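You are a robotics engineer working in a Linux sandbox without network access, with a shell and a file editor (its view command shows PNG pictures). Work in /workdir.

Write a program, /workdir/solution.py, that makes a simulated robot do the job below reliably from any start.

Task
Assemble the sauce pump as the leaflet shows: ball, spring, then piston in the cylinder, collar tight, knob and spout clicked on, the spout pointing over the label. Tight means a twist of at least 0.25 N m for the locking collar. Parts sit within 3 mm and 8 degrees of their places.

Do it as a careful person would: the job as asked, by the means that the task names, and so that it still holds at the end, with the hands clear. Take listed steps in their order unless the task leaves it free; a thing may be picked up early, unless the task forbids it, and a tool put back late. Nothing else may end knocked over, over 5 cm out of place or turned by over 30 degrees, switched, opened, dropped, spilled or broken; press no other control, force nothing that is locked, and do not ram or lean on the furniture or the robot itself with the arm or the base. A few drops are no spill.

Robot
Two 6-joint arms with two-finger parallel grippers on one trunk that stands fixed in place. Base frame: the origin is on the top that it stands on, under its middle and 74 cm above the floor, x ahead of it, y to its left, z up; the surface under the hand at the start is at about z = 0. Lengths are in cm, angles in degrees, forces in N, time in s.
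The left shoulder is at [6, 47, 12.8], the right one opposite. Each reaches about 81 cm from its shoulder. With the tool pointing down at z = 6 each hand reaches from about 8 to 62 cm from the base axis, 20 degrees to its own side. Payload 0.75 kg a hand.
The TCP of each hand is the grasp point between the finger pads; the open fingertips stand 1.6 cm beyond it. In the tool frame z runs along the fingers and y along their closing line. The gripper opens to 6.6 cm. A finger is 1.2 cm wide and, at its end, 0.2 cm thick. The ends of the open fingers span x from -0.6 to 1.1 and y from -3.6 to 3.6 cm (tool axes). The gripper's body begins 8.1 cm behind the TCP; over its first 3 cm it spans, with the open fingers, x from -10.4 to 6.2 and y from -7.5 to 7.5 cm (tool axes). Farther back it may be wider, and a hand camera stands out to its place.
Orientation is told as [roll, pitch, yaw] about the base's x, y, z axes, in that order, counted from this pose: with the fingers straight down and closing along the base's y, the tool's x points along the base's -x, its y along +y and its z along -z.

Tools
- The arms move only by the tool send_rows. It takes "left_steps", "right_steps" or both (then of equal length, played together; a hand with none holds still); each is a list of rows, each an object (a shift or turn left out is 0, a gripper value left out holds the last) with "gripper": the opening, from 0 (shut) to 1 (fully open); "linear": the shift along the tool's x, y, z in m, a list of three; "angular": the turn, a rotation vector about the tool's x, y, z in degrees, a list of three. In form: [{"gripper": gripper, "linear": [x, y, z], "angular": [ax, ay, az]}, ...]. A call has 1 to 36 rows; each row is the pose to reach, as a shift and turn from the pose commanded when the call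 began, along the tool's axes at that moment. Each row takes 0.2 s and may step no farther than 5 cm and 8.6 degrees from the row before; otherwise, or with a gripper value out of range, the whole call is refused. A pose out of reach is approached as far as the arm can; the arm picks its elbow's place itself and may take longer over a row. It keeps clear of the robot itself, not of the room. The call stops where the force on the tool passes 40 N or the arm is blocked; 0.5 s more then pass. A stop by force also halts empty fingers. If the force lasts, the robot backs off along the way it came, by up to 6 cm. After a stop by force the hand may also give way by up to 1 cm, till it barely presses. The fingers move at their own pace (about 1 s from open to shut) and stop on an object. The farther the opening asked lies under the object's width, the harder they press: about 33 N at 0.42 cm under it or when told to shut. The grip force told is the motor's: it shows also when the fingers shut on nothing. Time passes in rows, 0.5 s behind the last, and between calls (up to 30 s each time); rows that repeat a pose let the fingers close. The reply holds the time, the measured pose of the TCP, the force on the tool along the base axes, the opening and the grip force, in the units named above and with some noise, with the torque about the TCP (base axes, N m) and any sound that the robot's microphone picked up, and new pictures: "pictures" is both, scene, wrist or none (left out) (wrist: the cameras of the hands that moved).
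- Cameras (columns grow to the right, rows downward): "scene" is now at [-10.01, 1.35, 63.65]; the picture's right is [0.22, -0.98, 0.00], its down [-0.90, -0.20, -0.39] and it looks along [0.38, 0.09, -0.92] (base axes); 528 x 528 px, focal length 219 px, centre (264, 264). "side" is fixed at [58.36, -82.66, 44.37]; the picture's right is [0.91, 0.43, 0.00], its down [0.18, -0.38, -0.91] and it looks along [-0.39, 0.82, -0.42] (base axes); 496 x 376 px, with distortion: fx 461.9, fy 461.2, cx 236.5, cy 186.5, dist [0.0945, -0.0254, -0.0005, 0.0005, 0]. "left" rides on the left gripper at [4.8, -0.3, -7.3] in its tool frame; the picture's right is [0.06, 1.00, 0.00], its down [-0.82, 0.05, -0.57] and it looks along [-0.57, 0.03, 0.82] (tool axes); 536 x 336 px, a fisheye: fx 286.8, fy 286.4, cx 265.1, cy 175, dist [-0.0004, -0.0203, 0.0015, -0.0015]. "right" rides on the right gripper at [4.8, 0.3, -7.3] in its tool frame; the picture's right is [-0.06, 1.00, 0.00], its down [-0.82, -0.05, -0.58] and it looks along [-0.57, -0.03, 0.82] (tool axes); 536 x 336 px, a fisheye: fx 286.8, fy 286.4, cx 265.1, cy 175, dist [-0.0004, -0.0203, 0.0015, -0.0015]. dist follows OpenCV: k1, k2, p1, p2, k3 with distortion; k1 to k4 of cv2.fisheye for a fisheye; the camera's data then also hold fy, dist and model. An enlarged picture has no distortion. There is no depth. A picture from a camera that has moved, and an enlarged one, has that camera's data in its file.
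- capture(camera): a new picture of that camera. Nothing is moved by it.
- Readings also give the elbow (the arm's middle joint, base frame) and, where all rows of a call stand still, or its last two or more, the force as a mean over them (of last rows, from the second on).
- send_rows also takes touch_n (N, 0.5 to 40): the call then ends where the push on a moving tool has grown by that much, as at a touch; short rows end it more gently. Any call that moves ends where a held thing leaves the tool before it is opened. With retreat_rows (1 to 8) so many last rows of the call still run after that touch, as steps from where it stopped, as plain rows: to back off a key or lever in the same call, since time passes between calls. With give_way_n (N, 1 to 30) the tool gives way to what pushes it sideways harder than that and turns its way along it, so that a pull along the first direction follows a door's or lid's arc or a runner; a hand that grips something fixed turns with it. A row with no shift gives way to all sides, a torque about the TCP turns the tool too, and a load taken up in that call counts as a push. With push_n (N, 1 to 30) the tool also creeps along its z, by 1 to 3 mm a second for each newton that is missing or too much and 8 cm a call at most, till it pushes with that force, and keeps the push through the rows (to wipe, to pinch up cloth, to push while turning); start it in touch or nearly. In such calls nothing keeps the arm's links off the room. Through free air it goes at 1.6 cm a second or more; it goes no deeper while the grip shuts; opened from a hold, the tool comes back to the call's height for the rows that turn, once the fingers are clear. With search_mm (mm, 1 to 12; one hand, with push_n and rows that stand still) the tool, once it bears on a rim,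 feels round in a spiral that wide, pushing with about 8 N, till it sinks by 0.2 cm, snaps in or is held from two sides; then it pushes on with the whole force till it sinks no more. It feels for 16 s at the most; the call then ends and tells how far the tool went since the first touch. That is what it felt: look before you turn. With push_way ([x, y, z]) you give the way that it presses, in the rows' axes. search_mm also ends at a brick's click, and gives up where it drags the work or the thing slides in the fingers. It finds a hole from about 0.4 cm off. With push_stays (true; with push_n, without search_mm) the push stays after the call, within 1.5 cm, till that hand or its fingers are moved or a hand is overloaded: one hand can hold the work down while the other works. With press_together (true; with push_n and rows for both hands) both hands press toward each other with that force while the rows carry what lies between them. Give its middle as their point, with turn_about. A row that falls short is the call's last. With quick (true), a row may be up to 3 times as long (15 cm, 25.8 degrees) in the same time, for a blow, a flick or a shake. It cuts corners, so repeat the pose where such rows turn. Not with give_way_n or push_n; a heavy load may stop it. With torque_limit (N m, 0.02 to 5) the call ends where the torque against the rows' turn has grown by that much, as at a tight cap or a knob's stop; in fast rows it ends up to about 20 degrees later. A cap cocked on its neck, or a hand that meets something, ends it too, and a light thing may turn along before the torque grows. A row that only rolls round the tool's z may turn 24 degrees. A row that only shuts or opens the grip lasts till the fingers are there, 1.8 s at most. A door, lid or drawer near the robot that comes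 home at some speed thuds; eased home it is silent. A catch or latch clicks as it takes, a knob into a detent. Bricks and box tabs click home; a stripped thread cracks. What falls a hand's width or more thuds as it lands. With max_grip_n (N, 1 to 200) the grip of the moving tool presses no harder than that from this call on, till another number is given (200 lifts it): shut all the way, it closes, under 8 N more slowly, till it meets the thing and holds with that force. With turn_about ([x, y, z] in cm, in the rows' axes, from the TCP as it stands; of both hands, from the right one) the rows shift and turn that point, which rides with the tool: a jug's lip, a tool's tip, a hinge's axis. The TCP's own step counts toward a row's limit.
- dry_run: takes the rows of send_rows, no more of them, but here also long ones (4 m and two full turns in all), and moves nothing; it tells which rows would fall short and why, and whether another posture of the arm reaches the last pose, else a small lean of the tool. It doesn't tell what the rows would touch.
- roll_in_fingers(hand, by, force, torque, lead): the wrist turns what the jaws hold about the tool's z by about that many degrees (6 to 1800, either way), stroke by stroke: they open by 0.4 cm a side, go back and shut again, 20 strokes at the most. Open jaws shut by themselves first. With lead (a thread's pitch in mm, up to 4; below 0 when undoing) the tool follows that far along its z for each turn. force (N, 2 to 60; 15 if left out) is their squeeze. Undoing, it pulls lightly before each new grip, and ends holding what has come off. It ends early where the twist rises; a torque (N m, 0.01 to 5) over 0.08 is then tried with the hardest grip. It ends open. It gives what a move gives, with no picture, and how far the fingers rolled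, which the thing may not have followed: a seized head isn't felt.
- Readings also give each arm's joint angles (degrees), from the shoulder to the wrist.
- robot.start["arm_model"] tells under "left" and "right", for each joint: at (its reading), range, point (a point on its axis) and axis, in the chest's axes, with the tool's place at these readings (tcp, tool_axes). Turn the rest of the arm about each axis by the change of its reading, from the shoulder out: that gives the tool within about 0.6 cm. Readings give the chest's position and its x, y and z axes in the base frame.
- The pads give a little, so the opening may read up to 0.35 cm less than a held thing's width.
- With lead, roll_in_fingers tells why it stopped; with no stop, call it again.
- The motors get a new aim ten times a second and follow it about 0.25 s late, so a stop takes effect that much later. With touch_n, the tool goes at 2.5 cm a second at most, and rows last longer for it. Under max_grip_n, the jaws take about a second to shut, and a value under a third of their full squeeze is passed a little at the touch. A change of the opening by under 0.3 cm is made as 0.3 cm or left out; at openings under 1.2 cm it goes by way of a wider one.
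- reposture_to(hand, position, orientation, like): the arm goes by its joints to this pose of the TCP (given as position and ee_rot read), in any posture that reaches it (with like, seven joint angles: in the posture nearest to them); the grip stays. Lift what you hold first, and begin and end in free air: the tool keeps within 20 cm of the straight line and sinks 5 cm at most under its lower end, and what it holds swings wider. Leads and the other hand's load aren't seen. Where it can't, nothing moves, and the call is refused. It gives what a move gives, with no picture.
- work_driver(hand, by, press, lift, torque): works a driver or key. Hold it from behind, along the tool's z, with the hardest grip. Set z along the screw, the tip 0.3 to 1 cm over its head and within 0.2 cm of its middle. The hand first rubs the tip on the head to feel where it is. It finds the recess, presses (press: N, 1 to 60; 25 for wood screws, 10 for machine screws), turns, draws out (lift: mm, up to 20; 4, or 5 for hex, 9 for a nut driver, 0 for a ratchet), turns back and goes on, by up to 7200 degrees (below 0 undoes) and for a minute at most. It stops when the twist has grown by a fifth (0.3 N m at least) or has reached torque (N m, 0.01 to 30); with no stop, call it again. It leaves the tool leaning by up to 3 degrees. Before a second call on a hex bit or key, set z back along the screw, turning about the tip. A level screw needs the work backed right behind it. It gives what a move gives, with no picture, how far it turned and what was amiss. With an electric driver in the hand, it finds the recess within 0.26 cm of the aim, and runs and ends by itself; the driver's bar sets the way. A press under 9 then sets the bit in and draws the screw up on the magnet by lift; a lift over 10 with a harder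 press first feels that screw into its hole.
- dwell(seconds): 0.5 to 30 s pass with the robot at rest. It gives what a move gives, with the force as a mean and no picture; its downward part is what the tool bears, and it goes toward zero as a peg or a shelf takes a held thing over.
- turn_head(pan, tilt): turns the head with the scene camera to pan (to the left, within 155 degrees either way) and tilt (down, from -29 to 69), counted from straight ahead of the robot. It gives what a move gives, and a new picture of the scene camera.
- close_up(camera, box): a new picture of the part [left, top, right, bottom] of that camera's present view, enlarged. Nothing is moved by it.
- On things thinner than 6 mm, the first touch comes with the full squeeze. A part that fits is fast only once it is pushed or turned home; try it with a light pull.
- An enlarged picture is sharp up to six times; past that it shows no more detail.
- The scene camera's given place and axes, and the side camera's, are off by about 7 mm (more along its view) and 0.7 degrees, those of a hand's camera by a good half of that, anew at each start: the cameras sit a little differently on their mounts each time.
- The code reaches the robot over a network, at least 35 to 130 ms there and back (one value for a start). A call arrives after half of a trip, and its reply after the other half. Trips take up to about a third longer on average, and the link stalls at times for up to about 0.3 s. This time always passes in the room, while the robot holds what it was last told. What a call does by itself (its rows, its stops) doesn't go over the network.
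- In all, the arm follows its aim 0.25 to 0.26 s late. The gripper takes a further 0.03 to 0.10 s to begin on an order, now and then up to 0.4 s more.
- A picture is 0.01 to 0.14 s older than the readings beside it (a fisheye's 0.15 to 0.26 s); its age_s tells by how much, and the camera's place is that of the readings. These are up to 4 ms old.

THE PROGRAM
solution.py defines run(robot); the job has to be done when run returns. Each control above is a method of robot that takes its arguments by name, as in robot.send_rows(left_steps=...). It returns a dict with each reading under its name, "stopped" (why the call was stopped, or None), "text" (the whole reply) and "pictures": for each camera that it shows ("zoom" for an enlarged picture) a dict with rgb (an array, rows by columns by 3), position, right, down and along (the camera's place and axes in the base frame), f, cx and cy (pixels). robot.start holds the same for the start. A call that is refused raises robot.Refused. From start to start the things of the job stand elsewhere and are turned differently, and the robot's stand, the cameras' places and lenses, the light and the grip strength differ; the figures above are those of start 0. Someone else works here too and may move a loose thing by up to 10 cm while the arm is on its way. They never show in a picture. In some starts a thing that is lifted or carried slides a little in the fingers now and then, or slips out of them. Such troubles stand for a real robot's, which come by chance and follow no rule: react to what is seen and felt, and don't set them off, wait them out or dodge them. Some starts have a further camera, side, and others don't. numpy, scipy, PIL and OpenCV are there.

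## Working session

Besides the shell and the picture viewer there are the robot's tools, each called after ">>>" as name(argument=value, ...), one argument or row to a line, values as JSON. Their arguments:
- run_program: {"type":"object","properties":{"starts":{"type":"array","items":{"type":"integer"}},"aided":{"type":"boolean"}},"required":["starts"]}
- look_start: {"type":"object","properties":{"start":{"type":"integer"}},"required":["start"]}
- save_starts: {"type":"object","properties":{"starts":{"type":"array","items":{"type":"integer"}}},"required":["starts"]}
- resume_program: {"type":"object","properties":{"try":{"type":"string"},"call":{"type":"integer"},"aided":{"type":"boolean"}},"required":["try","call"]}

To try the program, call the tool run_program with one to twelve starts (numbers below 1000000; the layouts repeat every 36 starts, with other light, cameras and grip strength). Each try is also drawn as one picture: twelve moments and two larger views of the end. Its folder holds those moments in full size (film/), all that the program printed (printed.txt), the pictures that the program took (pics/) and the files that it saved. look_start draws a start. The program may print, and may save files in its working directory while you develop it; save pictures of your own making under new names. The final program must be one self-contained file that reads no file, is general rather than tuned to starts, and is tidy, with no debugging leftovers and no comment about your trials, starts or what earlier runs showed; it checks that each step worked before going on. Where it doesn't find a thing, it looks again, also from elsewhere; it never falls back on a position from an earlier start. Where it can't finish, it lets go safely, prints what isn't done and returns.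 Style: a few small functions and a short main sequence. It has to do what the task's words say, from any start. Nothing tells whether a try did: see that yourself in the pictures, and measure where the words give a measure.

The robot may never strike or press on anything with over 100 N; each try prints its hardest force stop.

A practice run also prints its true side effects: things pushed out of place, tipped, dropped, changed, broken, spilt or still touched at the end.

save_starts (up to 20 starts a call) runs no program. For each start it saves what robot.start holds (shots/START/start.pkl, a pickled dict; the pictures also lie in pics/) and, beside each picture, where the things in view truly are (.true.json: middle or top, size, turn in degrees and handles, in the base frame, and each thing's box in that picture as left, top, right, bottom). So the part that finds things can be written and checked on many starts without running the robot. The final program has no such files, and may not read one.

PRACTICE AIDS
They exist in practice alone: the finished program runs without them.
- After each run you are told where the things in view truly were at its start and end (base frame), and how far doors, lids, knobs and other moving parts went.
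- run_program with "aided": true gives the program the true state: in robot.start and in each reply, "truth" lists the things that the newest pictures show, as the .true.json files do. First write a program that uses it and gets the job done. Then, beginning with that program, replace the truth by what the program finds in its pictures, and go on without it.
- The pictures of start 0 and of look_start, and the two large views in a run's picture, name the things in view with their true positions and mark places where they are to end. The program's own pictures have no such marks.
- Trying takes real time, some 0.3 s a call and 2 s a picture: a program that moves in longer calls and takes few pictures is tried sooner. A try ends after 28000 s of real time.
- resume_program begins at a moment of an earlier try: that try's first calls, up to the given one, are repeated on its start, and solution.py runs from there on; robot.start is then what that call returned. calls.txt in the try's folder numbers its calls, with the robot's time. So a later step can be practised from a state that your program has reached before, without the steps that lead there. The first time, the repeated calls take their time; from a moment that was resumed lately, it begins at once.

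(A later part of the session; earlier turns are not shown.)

```bash
cd /workdir; cat src/20_fit.py
```

```text
# ---------------------------------------------------------------- fitting models to pictures


class Body:
    """Solids at a pose.  `spread` is the covariance of a nudge of it; None holds it fixed to its parent."""

    def __init__(self, name, solids, T, spread=None, parent=None, step=0.25):
        self.name, self.solids, self.local, self.parent = name, solids, T, parent
        self.spread, self.step = spread, step
        self.match, self.seen, self.score = 0.0, 0, 0.0

    @property
    def T(self):
        return self.local if self.parent is None else self.parent.T @ self.local

    @T.setter
    def T(self, T):
        self.local = T if self.parent is None else inv(self.parent.T) @ T

    @property
    def p(self):
        return self.T[:3, 3]

    def chain(self):
        return ([] if self.spread is None else [self]) + ([] if self.parent is None else self.parent.chain())

    @property
    def middle(self):
        own = np.vstack([solid.box for solid in self.solids])
        return apply(self.T, (own.min(0) + own.max(0)) / 2)

    def corners(self):
        return apply(self.T, [c for solid in self.solids for c in itertools.product(*solid.box.T)])

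    def hull(self):
        """Some points all over the body, in its own frame."""
        return np.vstack([solid.skin() for solid in self.solids])

    def gap(self, P):
        local = apply(inv(self.T), P)
        return np.min([solid.gap(local) for solid in self.solids], 0)

    def outline(self, eye, others=(), step=None):
        """Points and directions (base frame) of the edges that can be seen from `eye`."""
        T = self.T
        found = [e for solid in self.solids for e in solid.edges(apply(inv(T), eye), step or self.step)]
        P, along = apply(T, np.vstack([e[0] for e in found])), np.vstack([e[1] for e in found]) @ T[:3, :3].T
        keep = in_sight(P, eye, dict.fromkeys([self, *others]))
        return P[keep], along[keep]


def in_sight(P, eye, bodies):
    """The indices of the points that none of the bodies hides from `eye`."""
    keep = np.arange(len(P))
    for body in bodies:
        back = inv(body.T)
        for solid in body.solids:
            keep = keep[~hides(solid, apply(back, P[keep]), apply(back, eye))]
    return keep


def spread(shift, tilt, R=None):
    """Covariance of a nudge from its standard deviations along and about the axes R."""
    axes = np.kron(np.eye(2), np.eye(3) if R is None else R)
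    return axes @ np.diag(np.r_[np.broadcast_to(shift, 3), np.broadcast_to(tilt, 3)] ** 2 + 1e-8) @ axes.T


class View:
    """A picture.  Its camera rides on the body `mount`, at the pose `local`."""

    def __init__(self, picture, mount, local):
        self.picture, self.mount, self.local = picture, mount, local
        self.rgb = picture["rgb"]
        smooth = cv2.GaussianBlur(self.rgb.astype(np.float32), (0, 0), 0.8)
        self.smooth = 2.5 * smooth - 1.5 * smooth.mean(2, keepdims=True)
        self.size = np.array(self.rgb.shape[1::-1])

    @property
    def T(self):
        return self.mount.T @ self.local

    @property
    def eye(self):
        return self.T[:3, 3]

    def project(self, P):
        pic, Q = self.picture, apply(inv(self.T), P)
        xy = Q[..., :2] / np.maximum(Q[..., 2:], 1e-3)
        if pic.get("model") == "fisheye":
            r = np.linalg.norm(xy, axis=-1, keepdims=True) + 1e-9
            t = np.arctan(r)
            xy = xy * t * (1 + sum(k * t ** (2 * i + 2) for i, k in enumerate(pic["dist"]))) / r
        return xy * [pic["f"], pic.get("fy", pic["f"])] + [pic["cx"] - 0.5, pic["cy"] - 0.5]

    def within(self, uv, margin=3):
        return np.all((uv > margin) & (uv < self.size - 1 - margin), -1)

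    def colours(self, uv):
        flat = uv.reshape(len(uv), -1, 2).astype(np.float32)
        return cv2.remap(self.smooth, flat, None, cv2.INTER_LINEAR, borderMode=cv2.BORDER_REPLICATE).reshape(*uv.shape[:-1], 3)

    def trace(self, body, others=(), step=None):
        """The body's visible edge points, their pixels and their normals in the picture."""
        P, along = body.outline(self.eye, others, step)
        uv = self.project(P)
        way = unit(self.project(P + 0.01 * along) - uv)
        keep = self.within(uv)
        return P[keep], uv[keep], (way[:, ::-1] * [1, -1])[keep]

    def edges_near(self, uv, normal, reach, count=4):
        """Offsets along the normals (pixels) and strengths (0 to 1) of the strongest edges near each point."""
        steps = np.arange(-max(reach, 12) - 2, max(reach, 12) + 3.0)
        side = normal[:, ::-1] * [1, -1]
        grid = uv[:, None, None] + steps[:, None, None] * normal[:, None, None] + np.arange(-3, 4, 1.5)[:, None] * side[:, None, None]
        colour = self.colours(grid).mean(2)
        slope = np.linalg.norm(colour[:, 2:] - colour[:, :-2], axis=2) / (colour[:, 1:-1].mean(2) + 60) * 100
        before, mid, after = slope[:, :-2], slope[:, 1:-1], slope[:, 2:]
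        floor = max(4 * np.percentile(slope, 30), 3.5)
        strength = np.where((mid >= before) & (mid > after) & (np.abs(steps[2:-2]) <= reach), mid ** 2 / (mid ** 2 + floor ** 2), 0)
        green = colour @ [-0.5, 1, -0.5]
        strength *= 0.75 + 0.25 * np.minimum(np.abs(green[:, 4:] - green[:, :-4]) / (0.4 * np.ptp(green, axis=1, keepdims=True) + 4), 1)
        place = steps[2:-2] + np.clip(0.5 * (before - after) / np.minimum(before - 2 * mid + after, -1e-6), -1, 1)
        best = np.argsort(-strength, 1)[:, :count]
        return np.take_along_axis(place, best, 1), np.take_along_axis(strength, best, 1)


def free_nodes(views, bodies):
    return list(dict.fromkeys(node for b in [v.mount for v in views] + list(bodies) for node in b.chain()[::-1]))


def nudge_all(free, d):
    for k, node in reversed(list(enumerate(free))):
        node.T = nudged(node.T, d[6 * k:6 * k + 6])


def motion(view, body, others, free, step=None):
    """The body's edge pixels and normals, the pixels per cm, and how these pixels move with a nudge of the
    free bodies and with a slight distortion of the model."""
    P, uv, normal = view.trace(body, others, step)
    slope = np.column_stack([np.sum((view.project(P + 0.01 * e) - uv) * normal, 1) for e in np.eye(3)]) / 0.01
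    J = np.zeros((len(P), 6 * len(free)))
    for sign, chain in ((1, body.chain()), (-1, view.mount.chain())):
        for node in chain:
            k = 6 * free.index(node)
            J[:, k:k + 6] += sign * np.c_[slope, np.radians(np.cross(P - node.p, slope))]
    corners = body.corners()
    out = 2 * (P - corners.mean(0)) / np.ptp(corners, axis=0)
    return uv, normal, np.linalg.norm(slope, axis=1, keepdims=True), J, (slope[:, :, None] * out[:, None]).reshape(-1, 9)


def linearise(views, bodies, others, free, reach):
    """For all edge points: how they move with the free bodies and with distortions, and where edges lie near them (cm)."""
    found = []
    for view, (owner, body) in itertools.product(views, enumerate(bodies)):
        uv, normal, scale, J, warp = motion(view, body, [*bodies, *others], free)
        if len(uv) > 3:
            place, strength = view.edges_near(uv, normal, int(np.clip(reach * np.median(scale), 3, 40)), 5)
            warp = np.kron(np.eye(len(bodies))[owner], warp)
            found.append((J / scale, warp / scale, place / scale, strength, np.hypot(0.45 / scale[:, 0], 0.015), np.full(len(uv), owner)))
    return [np.concatenate(column) for column in zip(*found)]


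def fit(views, bodies, others=(), reach=0.6):
    """Moves the bodies, and the mounts of the cameras, till the models' edges lie on those in the pictures.

    Sets each body's `match` (the share of its visible edges that was found) and `seen` (their number), and
    returns the covariance of the free bodies' nudges.
    """
    free = free_nodes(views, bodies)
    prior = block_diag(*[np.linalg.inv(node.spread) for node in free])
    moved, rng = np.zeros(len(prior)), np.random.default_rng(0)
    cover = np.linalg.inv(prior)
    for body in bodies:
        body.match, body.seen = 0.0, 0
    for width, starts, haze in ((reach, 48, 0.3), (0.3, 96, 0.13), (0.25, 96, 0.13), (0.12, 1, 0.15)):
        terms = linearise(views, bodies, others, free, width)
        if not terms:
            break
        J, warp, place, strength, noise, owner = terms
        if starts == 1:
            J, moved = np.hstack([J, warp]), np.r_[moved, np.zeros(warp.shape[1])]
            prior = block_diag(prior, np.eye(warp.shape[1]) / 0.025 ** 2)
        wide = np.linalg.inv(prior + J.T @ J / len(J) * len(prior) / (0.5 * width) ** 2)
        d = rng.standard_normal((starts, len(prior))) @ np.linalg.cholesky(wide).T
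        d[0] = 0
        for blur in width * haze * np.array([1, 0.7, 0.45, 0.25, 0.1, 0, 0]):
            sigma = np.hypot(noise, blur)
            miss = place - (d @ J.T)[:, :, None]
            like = strength * np.exp(-0.5 * (miss / (1.5 * sigma[:, None])) ** 2)
            weight = like / (like.sum(2, keepdims=True) + 0.15) / (8 * sigma[:, None] ** 2)
            H = (J.T * weight.sum(2)[:, None]) @ J + prior
            d += np.linalg.solve(H, ((weight * miss).sum(2) @ J - (d + moved) @ prior)[..., None])[..., 0]
        best = np.argmax(like.max(2).sum(1) / 4 - 0.5 * np.sum((d + moved) @ prior * (d + moved), 1))
        nudge_all(free, d[best])
        moved, cover = moved + d[best], np.linalg.inv(H[best])
        for k, body in enumerate(bodies):
            body.seen = int(np.sum(owner == k))
            body.match = float(like[best].max(1)[owner == k].sum() / max(body.seen, 1))
    return cover


def edge_maps(view, shrink):
    """How strong an edge lies at each pixel of the shrunk picture, for eight directions of its normal."""
    small = cv2.resize(view.smooth, None, fx=1 / shrink, fy=1 / shrink, interpolation=cv2.INTER_AREA)
    level = (small.mean(2, keepdims=True) + 60) / 25
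    gx, gy = cv2.Sobel(small, -1, 1, 0) / level, cv2.Sobel(small, -1, 0, 1) / level
    xx, xy, yy = (cv2.GaussianBlur(np.sum(a * b, 2), (0, 0), 0.7) for a, b in ((gx, gx), (gx, gy), (gy, gy)))
    floor = max(16 * np.percentile(xx + yy, 30), 25)
    maps = []
    for a in np.arange(8) * np.pi / 4:
        across = np.maximum((xx - yy) * np.cos(a) + 2 * xy * np.sin(a) - 0.4 * (xx + yy), 0)
        maps.append((across / (across + floor)).astype(np.float32))
    return maps


def shift_scores(maps, shrink, uv, normal, radius):
    """Mean edge strength under the points, for every shift of them by up to `radius` shrunk pixels."""
    bins = np.rint(np.arctan2(normal[:, 1], normal[:, 0]) * 8 / np.pi).astype(int) % 8
    cells = np.rint((uv + 0.5) / shrink - 0.5).astype(int)
    total, (rows, columns) = np.zeros((2 * radius + 1,) * 2, np.float32), maps[0].shape
    for b, (u, v) in zip(bins.tolist(), cells.tolist()):
        left, top, right, bottom = max(u - radius, 0), max(v - radius, 0), min(u + radius + 1, columns), min(v + radius + 1, rows)
        if left < right and top < bottom:
            total[top - v + radius:bottom - v + radius, left - u + radius:right - u + radius] += maps[b][top:bottom, left:right]
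    return total / max(len(uv), 1)


def slide(view, bodies, others=()):
    """Brings the bodies roughly onto their edges, by the likeliest nudge that shifts and rolls them in the picture."""
    free = free_nodes([view], bodies)
    uv, normal, scale, J, _ = (np.vstack(c) for c in zip(*[motion(view, b, [*bodies, *others], free) for b in bodies]))
    if len(uv) < 12:
        return
    arms, cover = uv - uv.mean(0), block_diag(*[node.spread for node in free])
    plain = np.c_[normal, np.radians(arms[:, 0] * normal[:, 1] - arms[:, 1] * normal[:, 0])]
    A = np.linalg.solve(plain.T @ plain + 0.1 * np.eye(3), plain.T @ J)
    doubt = A @ cover @ A.T + 0.01 * np.eye(3)
    shrink = max(1, int(round(0.1 * np.median(scale) + 0.02 * arms.std(0).max())))
    maps, cells = edge_maps(view, shrink), int(3 * np.sqrt(doubt.diagonal()[:2].max()) / shrink) + 1
    v, u = (np.indices((2 * cells + 1,) * 2) - cells) * shrink
    count, best = int(min(np.sqrt(doubt[2, 2]), 8)), (-1, None)
    for roll in 2.5 * np.arange(-count, count + 1):
        R, moves = turn(z=roll)[:2, :2], np.stack([u, v, roll + 0 * u], -1).reshape(-1, 3)
        scores = shift_scores(maps, shrink, arms @ R.T + uv.mean(0), normal @ R.T, cells).ravel()
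        scores -= 0.006 * np.sum(moves @ np.linalg.inv(doubt) * moves, 1)
        best = max(best, (scores.max(), moves[scores.argmax()]), key=lambda pair: pair[0])
    nudge_all(free, cover @ A.T @ np.linalg.solve(doubt, best[1]))
```

```bash
cd /workdir; cat src/30_arm.py
```

```text
# ---------------------------------------------------------------- the arms


class Trouble(Exception):
    """A step did not go as planned."""


def camera_pose(picture):
    u, _, vt = np.linalg.svd(np.column_stack([picture["right"], picture["down"], picture["along"]]))
    return frame(picture["position"], u @ vt)


def balls(xs, ys, zs, radius):
    return np.array([(*p, radius) for p in itertools.product(xs, ys, zs)])


BULK = np.vstack([balls((-1.5, 1.5), np.linspace(-6, 6, 7), [-9.6], 1.7), balls([4.8], [0], (-7.6, -9.5), 1.6),
                  balls((-8.2, -5.2), (-1.2, 1.2), (-10.4, -13.5), 2.4), balls([0], [0], (-12, -16, -20), 4)])


def hand_balls(opening):
    """Balls (x, y, z, radius) that fill out the hand, in the tool's frame."""
    one = np.vstack([balls(np.linspace(a + r, b - r, n), [opening / 2 + r], [z], r) for z, a, b, r, n in (
        (1.5, -0.3, 0.7, 0.1, 3), (0.8, -0.6, 1.1, 0.25, 3), (0, -0.9, 1.4, 0.45, 3), (-1.2, -1.4, 2, 0.75, 3),
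        (-2.8, -2, 2.6, 1.15, 3), (-4.6, -2.6, 2.6, 1.3, 3), (-6.6, -2.8, 2.8, 1.6, 2))])
    return np.vstack([one, one * [1, -1, 1, 1], BULK])


class Arm:
    """One arm.  Joints: waist, upper arm from the vertical, elbow, and the wrist's roll, pitch and roll.

    The true hand lies off the read one.  `error` holds what the pictures have taught about that: the joints'
    offsets, their sag under gravity, a shift of the shoulder, and offsets that only hold near the present posture.
    """
    SLACK = np.array([0.15, 1.3, 0.5, 0.2, 0.0, 0.15])
    LOCAL = np.array([0.15, 0.25, 0.3, 0.6, 0.6, 0.5])

    def __init__(self, robot, name):
        self.robot, self.name, self.side = robot, name, 1 if name == "left" else -1
        model = robot.start["arm_model"][name]
        corners = np.array([model["point"][i] for i in (1, 3, 5)] + [model["tcp"]])
        self.shoulder, self.links = corners[0] + robot.start["chest position"], np.linalg.norm(np.diff(corners, axis=0), axis=1)
        self.limits = np.array([sorted((-75 * self.side, 70 * self.side)), (-70, 79), (14, 158), (-125, 125), (18, 123), (-171, 171)])
        self.error, self.cover = np.zeros(19), np.diag(np.r_[1, 1, 1, 2.5, 2.5, 2.5, 0.7, 0.7, 0.7, 0.7, 1.3, 1.3, 0.6, self.LOCAL] ** 2)
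        self.hand, self.load, self.way, self.q = Body("hand", [], np.eye(4), step=0.15), None, np.zeros(6), None
        self.note(robot.start)
        self.lens = robot.start["pictures"][name]
        self.mount, self.lens_shift = inv(self.read) @ camera_pose(self.lens), np.zeros(3)

    # Kinematics, for one pose or for many.

    def chain(self, q):
        """The poses of the elbow, the wrist and the tool."""
        q = np.moveaxis(q, -1, 0)
        elbow = frame(self.shoulder) @ about(2, q[0]) @ about(1, q[1]) @ frame(self.links[0] * UP)
        wrist = elbow @ about(1, q[2]) @ frame(self.links[1] * UP)
        return elbow, wrist, wrist @ about(2, q[3]) @ about(1, q[4]) @ about(2, q[5]) @ frame(self.links[2] * UP)

    def joints(self, T):
        a, b, c = self.links
        x, y, z = np.moveaxis(T[..., :3, 3] - c * T[..., :3, 2] - self.shoulder, -1, 0)
        d = np.sqrt(x * x + y * y + z * z)
        waist, lift, bend = np.degrees([np.arctan2(y, x), np.arccos(z / d) - np.arccos(np.clip((d * d + a * a - b * b) / (2 * a * d), -1, 1)),
                                        np.arccos(np.clip((d * d - a * a - b * b) / (2 * a * b), -1, 1))])
        R = about(1, -lift - bend) @ about(2, -waist) @ T
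        wrist = np.degrees([np.arctan2(R[..., 1, 2], R[..., 0, 2]), np.arccos(np.clip(R[..., 2, 2], -1, 1)), np.arctan2(R[..., 2, 1], -R[..., 2, 0])])
        return np.stack([waist, lift, bend, *wrist], -1)

    def offsets(self, q, error):
        lift, fore, roll, pitch = np.radians([q[..., 1], q[..., 1] + q[..., 2], q[..., 3], q[..., 4]])
        weight = [0 * lift, np.sin(lift) + 0.6 * np.sin(fore), np.sin(fore), -np.sin(fore) * np.sin(roll) * np.sin(pitch),
                  np.sin(fore) * np.cos(roll) * np.cos(pitch) + np.cos(fore) * np.sin(pitch), 0 * lift]
        return error[:6] + error[13:] + np.stack(weight, -1) * np.r_[0, error[6:10], 0]

    def true(self, q, error=None):
        """Where the hand truly is at these readings."""
        error = self.error if error is None else error
        return frame(error[10:13]) @ self.chain(q + self.offsets(q, error))[2]

    def aim(self, T):
        """The readings at which the hand truly is at T."""
        q = self.joints(frame(-self.error[10:13]) @ T)
        return q - self.offsets(q - self.offsets(q, self.error), self.error)

    def strain(self, T):
        """How near T takes the joints to their limits; infinite where it is out of reach."""
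        q = self.aim(T)
        room = np.minimum(q - self.limits[:, 0], self.limits[:, 1] - q)
        return np.where(room.min(-1) > 0, np.sum(3 * np.exp(-np.abs(room) / [2, 5, 10, 25, 6, 25]), -1), np.inf)

    def room(self, T, things, opening=None, loaded=False):
        """The least gap between the arm, with the hand at each of the poses T, and the table or the things."""
        filling = hand_balls(self.width if opening is None else opening)
        if loaded and self.load:
            P = apply(self.load.local, self.load.hull())
            filling = np.vstack([filling, np.c_[P, np.zeros(len(P))]])
        elbow, wrist = (link[:, None, :3, 3] for link in self.chain(self.joints(T))[:2])
        P = np.concatenate([filling[:, :3] @ T[:, :3, :3].transpose(0, 2, 1) + T[:, None, :3, 3],
                            elbow + np.linspace(0, 0.85, 6)[:, None] * (wrist - elbow)], 1)
        radius, gap = np.r_[filling[:, 3], np.full(6, 4)], P[..., 2].ravel()
        for thing in things:
            if thing is not self.load:
                gap = np.minimum(gap, thing.gap(P.reshape(-1, 3)))
        return (gap.reshape(P.shape[:2]) - radius).min(1)

    # Learning from pictures.

    def slopes(self):
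        T = self.true(self.q)
        return np.column_stack([offset(T, self.true(self.q, self.error + 0.01 * e)) / 0.01 for e in np.eye(len(self.error))])

    def doubt(self):
        J = self.slopes()
        return J @ self.cover @ J.T + spread(0.003, 0.003)

    def learn(self, cover):
        """Takes over the hand's fitted pose, which is known to within `cover`."""
        before = self.doubt()
        gain = self.cover @ self.slopes().T @ np.linalg.inv(before)
        self.cover = self.cover - gain @ (before - cover) @ gain.T
        for _ in range(3):
            self.error = self.error + gain @ offset(self.true(self.q), self.hand.T)
        self.hand.T = self.true(self.q)

    def wide(self):
        """The camera's whole field, to foresee what a picture would show."""
        return View(self.lens, self.hand, frame(self.lens_shift) @ self.mount)

    def view(self, P):
        """A new picture of the hand's camera that takes in the points P, enlarged as far as they allow."""
        wide = self.wide()
        uv = np.clip(wide.project(P), 0, wide.size)
        half = max(np.ptp(uv, axis=0).max() / 2 + 5, 45)
        if 2 * half > 0.9 * wide.size.min():
            picture = self.robot.capture(camera=self.name)["pictures"][self.name]
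        else:
            middle = np.clip((uv.min(0) + uv.max(0)) / 2, half, wide.size - half)
            picture = self.robot.close_up(camera=self.name, box=[int(v) for v in (*middle - half, *middle + half)])["pictures"]["zoom"]
        camera, R = camera_pose(picture), self.read[:3, :3]
        self.place(frame(camera[:3, 3] - R @ self.mount[:3, 3], R))
        return View(picture, self.hand, frame(self.lens_shift) @ inv(self.read) @ camera)

    # Moving.

    def place(self, read):
        q = self.joints(read)
        if self.q is not None:
            moved = np.abs(q - self.q)
            keep = np.r_[np.ones(13), np.exp(-(moved + 0.4 * moved[:5].max()) / 40)]
            self.error = keep * self.error
            self.cover = self.cover * np.outer(keep, keep) + np.diag(np.r_[np.zeros(13), self.LOCAL ** 2] * (1 - keep ** 2))
        self.read, self.q = read, q
        self.hand.T = self.true(q)

    def note(self, reply):
        R = Rotation.from_euler("xyz", reply[self.name + "_ee_rot"], degrees=True).as_matrix() @ TOOL_DOWN
        self.reply, self.width, self.borne = reply, reply[self.name + "_width"], reply[self.name + "_ft_force"][2]
        self.hand.solids = fingers(self.width)
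        self.place(frame(reply[self.name + "_position"], R))
        return reply

    def rows(self, rows, **options):
        try:
            return self.note(self.robot.send_rows(**{self.name + "_steps": rows}, **options))
        except self.robot.Refused as refusal:
            raise Trouble(f"the {self.name} arm refused to move: {refusal}") from None

    def send(self, path, **options):
        """Sends the joints along `path`, adding the slack of each joint that turns back."""
        extra, rows = np.zeros(6), []
        for before, q in zip([self.q, *path], path):
            way = np.where(np.abs(q - before) > 0.06, np.sign(q - before), self.way)
            extra, self.way = extra + (way - self.way) * self.SLACK / 2, way
            step = inv(self.read) @ self.chain(q + extra)[2]
            rows.append({"linear": (step[:3, 3] / 100).tolist(), "angular": turn_of(step[:3, :3]).tolist()})
        return self.rows(rows, **options)

    def follow(self, path):
        while len(path):
            stopped = self.send(path[:14])["stopped"]
            if stopped:
                raise Trouble(f"the {self.name} arm was stopped: {stopped}")
            path = path[14:]

    def line(self, T, step=1.5):
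        """The joints' path for a straight move of the hand."""
        d = offset(self.hand.T, T)
        count = int(max(np.linalg.norm(d[:3]) / step, np.linalg.norm(d[3:]) / 4)) + 1
        poses = np.array([nudged(self.hand.T, d * (k + 1) / count) for k in range(count)])
        path = self.aim(poses)
        if np.any(path < self.limits[:, 0] - 3) or np.any(path > self.limits[:, 1] + 3):
            raise Trouble(f"the {self.name} arm does not reach that far")
        return path

    def move(self, T, within=0.4, tries=3, tip=(0, 0, 0)):
        """Moves straight to T, and corrects till the point `tip` of the hand is that near its place."""
        for _ in range(tries):
            miss = apply(T, tip) - apply(self.hand.T, tip)
            if np.linalg.norm(miss * [1, 1, 0.5]) < within and np.linalg.norm(offset(self.hand.T, T)[3:]) < max(1.5, 3 * within):
                return
            self.follow(self.line(T))

    def swing(self, *corners):
        """The joints' path through the corners, in steps that one row may take."""
        path = []
        for a, b in zip(corners, corners[1:]):
            count = int(np.abs(b - a) @ [1.9, 1.9, 1.5, 0.9, 0.9, 0.7] / 6.5) + 1
            path += [a + (b - a) * (k + 1) / count for k in range(count) if np.any(a != b)]

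    def travel(self, T, things, within):
        """Goes to T by the joints, lifting the arm on the way as far as the things call for."""
        goal, lift = self.aim(T), np.array([0, -9.0, 0, 0, 0, 0])
        for up, down in sorted(itertools.product(range(6), repeat=2), key=lambda pair: sum(pair) + 0.5 * max(pair)):
            path = self.swing(self.q, self.q + up * lift, goal + down * lift, goal)
            poses = self.true(np.vstack([self.q, path]))
            room, places = self.room(poses, things, loaded=True), poses[:, :3, 3]
            need = np.minimum(*[room[end] + 0.3 * np.linalg.norm(places - places[end], axis=1) for end in (0, -1)])
            if np.all(room > np.minimum(need, 3) - 0.3) and path[:, 1].min() > self.limits[1, 0]:
                self.follow(path)
                return self.move(T, within)
        raise Trouble(f"the {self.name} arm finds no free way")

    def grip(self, opening, force=200):
        self.rows([{"gripper": float(np.clip(opening / 6.6, 0, 1))}], max_grip_n=force)
        return self.width

    def press(self, force, count=8, **options):
        """Pushes straight down, with some newtons more than `force`."""
        return self.rows([{"linear": [0, 0, 0]}] * count, push_n=force, push_way=(-self.hand.T[2, :3]).tolist(), **options)

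    def roll(self, by, step, ahead=0.0, **options):
        """Rolls the hand about its own axis, going `ahead` along it."""
        shares = np.linspace(0, 1, int(np.ceil(abs(by) / step)) + 1)[1:]
        return self.rows([{"linear": [0, 0, s * ahead / 100], "angular": [0, 0, s * by]} for s in shares], **options)
```

```bash
cd /workdir; cat src/35_find.py src/40_look.py
```

```text
# ---------------------------------------------------------------- finding things anywhere on the table

TABLE = np.array([[-5.0, -62.0], [68.0, 62.0]])
ON_TABLE = spread([0.25, 0.25, 0.04], [0.2, 0.2, 1.5])
LARGE = ("leaflet", "rack", "jar", "lid", "stand")
ROUND = ("knob", "collar", "cylinder", "spring", "piston", "ball")
SMALL = (*ROUND, "spout")
SURE, LIKELY = 0.33, 0.15

# thing: its colour, and the tilts at which it may rest
LOOKS = {
    "leaflet": ("white", (0,)), "rack": ("blue", (0,)), "jar": ("dark", (0,)), "lid": ("pale", (0,)), "stand": ("pale", (0,)),
    "knob": ("red", (0, 180, 53)), "collar": ("dark", (0, 180, 90)), "cylinder": ("pale", (0, 88)), "piston": ("pale", (0, 95)),
    "spring": ("pale", (0, 90)), "ball": ("pale", (0,)), "spout": ("pale", (-97, 97)),
}


def thing(name, T=np.eye(4), doubt=ON_TABLE):
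    return Body(name, MODELS[name], T, doubt, step=0.25 if name in LARGE else 0.15)


def resting(hull, R):
    """The pose in which a thing, turned by R, rests on the table with its middle over the origin."""
    P = hull @ R.T
    return frame(-(P.min(0) + P.max(0) * [1, 1, 0]) / [2, 2, 1], R)


def table_grid(step):
    return np.array([(x, y, 0) for x in np.arange(*TABLE[:, 0], step) for y in np.arange(*TABLE[:, 1], step)])


def sample(image, uv):
    cells = np.rint(uv).astype(int)
    return image[np.clip(cells[..., 1], 0, image.shape[0] - 1), np.clip(cells[..., 0], 0, image.shape[1] - 1)]


class Finder:
    """Seeks things in one view, by their colour against the green mat and by their edges."""

    def __init__(self, view, known):
        self.view, self.known, self.maps = view, [], {}
        log = np.log(cv2.GaussianBlur(view.rgb.astype(np.float32), (0, 0), 1.2) + 8)
        uv = view.project(table_grid(2))
        mat = sample(log, uv[view.within(uv)])
        log -= np.median(mat[np.argsort(mat @ [0.5, -1, 0.5])[:len(mat) // 2 + 1]], 0)
        light, warm = log.mean(2), log[..., 0] - log[..., 2]
        red, blue = np.clip((warm - 0.45) / 0.2, 0, 1), np.clip((-warm - 0.3) / 0.2, 0, 1)
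        grey = np.clip((log @ np.float32([0.5, -1, 0.5]) - 0.04) / 0.05, 0, 1) * (1 - red) * (1 - blue)
        pale, dark = grey * np.clip(light / 0.2 + 2, 0, 1), grey * np.clip(-light / 0.15, 0, 1)
        green = cv2.erode((grey + red + blue < 0.1).astype(np.uint8), np.ones((11, 11), np.uint8))
        outlines = [c for c in cv2.findContours(green, cv2.RETR_EXTERNAL, cv2.CHAIN_APPROX_SIMPLE)[0] if cv2.contourArea(c) > 0.01 * green.size]
        on_mat = cv2.fillConvexPoly(0 * green, cv2.convexHull(np.vstack(outlines)), 1) if outlines else green
        self.paints = {"white": pale, "red": red * on_mat, "blue": blue * on_mat, "dark": dark * on_mat, "pale": pale * on_mat}
        for body in known:
            self.explain(body)

    def explain(self, body):
        """Takes a known body's colour out of the search."""
        self.known.append(body)
        mask = np.zeros(self.view.size[::-1], np.uint8)
        for solid in body.solids:
            for P in np.array_split(solid.skin(), 12 if isinstance(solid, Tube) else 1):
                uv = self.view.project(apply(body.T, P))
                cv2.fillConvexPoly(mask, cv2.convexHull(np.clip(uv, -5000, 5000).astype(np.int32)), 1)
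        mask = cv2.dilate(mask, np.ones(2 * [21 if body.name == "leaflet" else 7], np.uint8)) > 0
        for paint in ("dark",) if body.name in ("jar", "foot", "arm", "hand") else ("blue",) if body.name == "rack" else ("pale", "dark", "red"):
            self.paints[paint][mask] *= 0.3

    def pixels(self, p):
        """Pixels per cm of a shift along x and y at the point p."""
        return (self.view.project(p + np.eye(3)[:2]) - self.view.project(p)).T

    def guesses(self, body, turns, cell, height):
        """The body's likeliest poses with one of the turns, best first."""
        view, paint = self.view, self.paints[LOOKS[body.name][0]]
        hull, inner = body.hull(), np.vstack([solid.inside() for solid in body.solids])
        sites = table_grid(14 * cell)
        sites = sites[view.within(view.project(sites), -20)]
        if not len(sites):
            return []
        shrink = max(1, round(cell * np.linalg.norm(self.pixels(sites.mean(0)), axis=0).max()))
        if shrink not in self.maps:
            self.maps[shrink] = edge_maps(view, shrink)
        paint = cv2.resize(paint, self.maps[shrink][0].shape[::-1], interpolation=cv2.INTER_AREA)
        near = cv2.dilate(paint, np.ones((17, 17), np.uint8))
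        poses = np.array([raised(resting(hull, R), height) for R in turns])
        colour = np.array([sample(near, view.project(sites[:, None] + apply(T, inner)) / shrink).mean(1) for T in poses])
        found = []
        for k in np.argsort(-colour.ravel())[:min(np.sum(colour > 0.6 * colour.max()), 400 + 2 * len(turns))]:
            body.T = frame(sites[k % len(sites)]) @ poses[k // len(sites)]
            _, uv, normal = view.trace(body, step=max(2 * cell, 0.3))
            if len(uv) > 6:
                scores = shift_scores(self.maps[shrink], shrink, uv, normal, 10)
                scores *= shift_scores([paint] * 8, shrink, view.project(apply(body.T, inner)), inner[:, :2], 10)
                shift = np.linalg.solve(self.pixels(body.middle), shrink * (np.array(np.unravel_index(scores.argmax(), scores.shape))[::-1] - 10))
                found.append((scores.max(), frame([*shift, 0]) @ body.T))
        best = []
        for _, T in sorted(found, key=lambda pair: -pair[0]):
            if len(best) < 8 + len(turns) // 100 and all(np.abs(apply(T, hull) - apply(other, hull)).max() > 3 * cell for other in best):
                best.append(T)
        return best

    def rate(self, name, T, doubt, reach=0.6):
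        """The thing, fitted from the pose T on, with a `score` for how well it then suits the picture."""
        body = thing(name, T, doubt)
        others = [other for other in self.known if other.gap(body.middle[None])[0] < 25]
        if min([other.gap(apply(T, body.hull())).min() for other in others], default=0) > -1.5:
            fit([self.view], [body], others, reach)
            inner = apply(body.T, np.vstack([solid.inside() for solid in body.solids]))
            uv = self.view.project(inner[in_sight(inner, self.view.eye, others)])
            colour = sample(self.paints[LOOKS[name][0]], uv[self.view.within(uv)])
            body.score = body.match * colour.sum() / max(len(colour), 0.7 * len(inner))
        return body

    def find(self, name, tilt, height=0):
        """The thing, as it best suits the picture when it rests at that tilt; a tilt of None stands for any pose."""
        body = thing(name)
        cell = max(np.linalg.norm(np.ptp(body.corners(), axis=0)) / 40, 0.17)
        yaws = range(-150, -29, 6) if name == "leaflet" else (0,) if name in ROUND and tilt in (0, 180) else range(0, 360, 6)
        if tilt is None:
            turns, cell, doubt = Rotation.random(600 if name in ROUND else 3000, random_state=0).as_matrix(), 1.5 * cell, spread(0.5, 10)
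        else:
            turns, doubt = [turn(z=yaw) @ turn(y=tilt) for yaw in yaws], spread([3 * cell, 3 * cell, 0.04], [0.3, 0.3, 3])
        rated = [self.rate(name, T, doubt, max(2 * cell, 0.6)) for T in self.guesses(body, turns, cell, height)]
        return max([body, *rated], key=lambda candidate: candidate.score)

# ---------------------------------------------------------------- looking with the hands

SIGHT = unit([-0.34, 0, 0.94])
FOUND = 0.35


def drum(radius, height):
    return Lathe([(0, 0), (radius, 0), (radius, height), (0, height)])


class Bench:
    """The robot, and what it knows of the things before it."""

    def __init__(self, robot):
        self.robot, self.arms, self.things, self.head = robot, [Arm(robot, name) for name in ("left", "right")], {}, None
        self.fixtures = [Body("post", [drum(6, 3), Tube([(0, 0, 0), (-12, 0, 45)], 3.5)], np.eye(4))]
        self.fixtures += [Body("foot", [drum(12.3, 1.5), drum(8.5, 15), box((-20, 0), (-6, 6), (0, 10))], frame(arm.shoulder * [1, 1, 0]))
                          for arm in self.arms]

    def __getitem__(self, name):
        if name not in self.things:
            raise Trouble(f"the {name} is not to be found")
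        return self.things[name]

    def around(self, *but):
        """All that stands in the way."""
        loads = [arm.load for arm in self.arms]
        return [body for body in (*self.things.values(), *self.fixtures) if body not in but and body not in loads]

    def pump(self):
        """The stand, and the parts that have been put into it."""
        return [body for body in self.things.values() if lineage(body)[-1].name == "stand"]

    def near(self, arm, bodies):
        """What may hide the bodies from the arm's camera."""
        P = np.vstack([body.corners() for body in bodies])
        return [arm.hand] + [body for body in self.things.values() if body.gap(P).min() < 10]

    def park(self, arm):
        rest = np.array([25.0 * arm.side, -10, 95, 0, 95, arm.q[5]])
        if np.abs(arm.q - rest).max() > 5:
            arm.travel(arm.true(np.r_[rest[:5], np.clip(rest[5], -90, 90)]), self.around(), 3)

    def travel(self, arm, T, within=0.8):
        for other in self.arms:
            if other is not arm and other.side * other.q[0] < 15:
                self.park(other)
        arm.travel(T, self.around(), within)


def lineage(body):
    return [] if body is None else [body] + lineage(body.parent)


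def look(bench, arm, *groups, margin=1.0):
    """Fits the hand and the groups of bodies to a new picture.  Nothing changes unless each group's first body is found."""
    bodies = [body for group in groups for body in group]
    others, wide = bench.near(arm, bodies), arm.wide()
    P = np.vstack([wide.trace(group[0], others)[0] for group in groups])
    if not len(P):
        return None
    view = arm.view(np.vstack([P + margin * way for way in AXES]))
    arm.hand.spread = arm.doubt()
    before = [(node, node.local) for node in free_nodes([view], bodies)]
    for group in groups:
        slide(view, group, others)
    cover = fit([view], bodies, others)
    if all(group[0].match > FOUND and group[0].seen > 12 for group in groups):
        arm.learn(cover[:6, :6])
        return view
    for node, local in before:
        node.local = local
    return None


def look_at_fingers(arm):
    """Finds how the camera sits on the hand."""
    lens = Body("lens", [], np.eye(4), spread(0.3, 0.02))
    hand = Body("hand", arm.hand.solids, np.eye(4), step=0.15)
    view = View(arm.lens, lens, arm.mount)
    slide(view, [hand])
    fit([view], [hand], reach=0.3)
    if hand.match > FOUND:
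        arm.lens_shift = lens.p


def postures(azimuths, tilts, leans=(0,)):
    """Turns of a hand that points down: about the vertical, about its closing line, and sideways."""
    a, t, s = np.array(list(itertools.product(azimuths, tilts, leans)), float).T
    return about(2, a) @ frame(R=TOOL_DOWN) @ about(1, t) @ about(0, s)


def slanted(*slants, azimuths=range(0, 360, 30)):
    """Directions at these angles from the vertical."""
    return np.array([turn(z=a) @ turn(y=s) @ UP for s in slants for a in (azimuths if s else (0,))])


def cheapest(cost, extra, bound=np.inf):
    """The index with the least `cost + extra(indices)` under `bound`, and that sum; `extra` is only asked where it matters."""
    order, best = np.argsort(cost), (None, bound)
    for k in range(0, len(order), 40):
        some = order[k:k + 40]
        if not cost[some[0]] < best[1]:
            break
        total = cost[some] + extra(some)
        best = min(best, (some[total.argmin()], total.min()), key=lambda pair: pair[1])
    return best


def viewpoint(bench, arm, target, sides, distance):
    """The cost of seeing the point `target` with the hand's camera from one of the sides, and the hand's pose for it."""
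    sides = np.array([side for side in sides if len(in_sight(target[None] + 9 * side, target + distance * side, bench.around()))]).reshape(-1, 3)
    turns = postures(range(0, 360, 15), range(-70, 41, 10), (-30, -15, 0, 15, 30))
    askew = 1 + turns[:, :3, :3] @ SIGHT @ sides.T
    i, j = np.nonzero(askew < 0.05)
    T = turns[i] @ frame(-arm.mount[:3, 3])
    T[:, :3, 3] += target + distance * sides[j]
    cost = arm.strain(T) + 60 * askew[i, j] + np.abs(arm.aim(T) - arm.q) @ [2, 2, 2, 1, 1, 1] / 100
    k, cost = cheapest(cost, lambda some: np.where(arm.room(T[some], bench.around(), loaded=True) > 3, 0, np.inf))
    return cost, None if k is None else T[k]


def approach(bench, arms, target, sides, distance=25):
    """Takes the camera of one of the arms to where it sees the point `target`.  Returns that arm, or None."""
    (_, T), arm = min([(viewpoint(bench, arm, target, sides, distance), arm) for arm in arms], key=lambda pair: pair[0][0])
    if T is not None:
        bench.travel(arm, T)
        return arm
    return None


def lookout(bench, arm, T, hosts, ring):
    """A pose near T from which the camera, looking past the held part, best tells where the points `ring` of the hosts are."""
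    shifts = np.array(list(itertools.product(*2 * [(-12, -8, -4.5, -2, 0, 2, 4.5, 8, 12)], (0, 3, 7))), float)
    poses = np.array([frame(shift) @ T for shift in shifts])
    fine = np.isfinite(arm.strain(poses)) & (arm.room(poses, bench.around(), loaded=True) > 1.2)
    cost = np.where(fine, 0.006 * np.linalg.norm(shifts, axis=1), np.inf)
    here, others, wide = arm.hand.T, bench.near(arm, hosts) + [arm.load], arm.wide()
    arm.hand.spread = spread(0.4, 1.0)
    free = free_nodes([wide], hosts)

    def doubt(k):
        arm.hand.T = poses[k]
        information = np.linalg.inv(arm.hand.spread)
        for host in hosts:
            uv, _, scale, J, _ = motion(wide, host, others, free, 0.5)
            J = (J[:, :6] / scale)[wide.within(uv, 12)]
            information = information + J.T @ J / 0.25 ** 2
        moves = np.array([np.r_[way, np.radians(np.cross(p - arm.hand.p, way))] for p in ring for way in np.diag([1, 1, 0.4])])
        return np.sqrt(np.sum(moves @ np.linalg.inv(information) * moves) / len(ring))

    k = cheapest(cost, lambda some: np.array([doubt(k) if fine[k] else 0 for k in some]))[0]
    arm.hand.T = here
    return T if k is None else poses[k]


def get_bearings(bench, arm):
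    """Teaches the arm where it truly is, by looks at the large things."""
    marks = [bench[name] for name in ("lid", "jar", "stand", "rack") if name in bench.things]
    count = 0
    for mark in sorted(marks, key=lambda mark: np.linalg.norm(mark.p - arm.shoulder)):
        if count < 3 and approach(bench, [arm], mark.middle, slanted(0, 20, 40 if count == 0 else 0)):
            count += bool(look(bench, arm, [mark], margin=3))
    if not count:
        raise Trouble(f"the {arm.name} hand's camera recognises nothing")


def find_label(bench):
    """Turns the stand's frame so that its label lies toward -y."""
    stand, matches = bench["stand"], {}
    for yaw in (0, 180):
        label = Body("label", MODELS["label"], frame(R=turn(z=yaw)), spread(0.05, 0.5), stand, 0.15)
        sides = slanted(40, 55, azimuths=yaw_of(label.T) - 90 + np.arange(-45, 46, 15))
        arm = approach(bench, bench.arms, label.middle, sides, 26)
        view = arm and look(bench, arm, [stand], margin=2)
        if view:
            fit([view], [label], bench.near(arm, [label]), 0.3)
            matches[yaw] = label.match if label.seen > 60 else 0.42
            if label.match > 0.6 and label.seen > 60:
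                break
    if all(abs(match - 0.42) < 0.05 for match in matches.values()):
        raise Trouble("the label is not to be seen")
    if matches.get(180, 0.42) > matches.get(0, 0.42):
        stand.T = stand.T @ about(2, 180)
```

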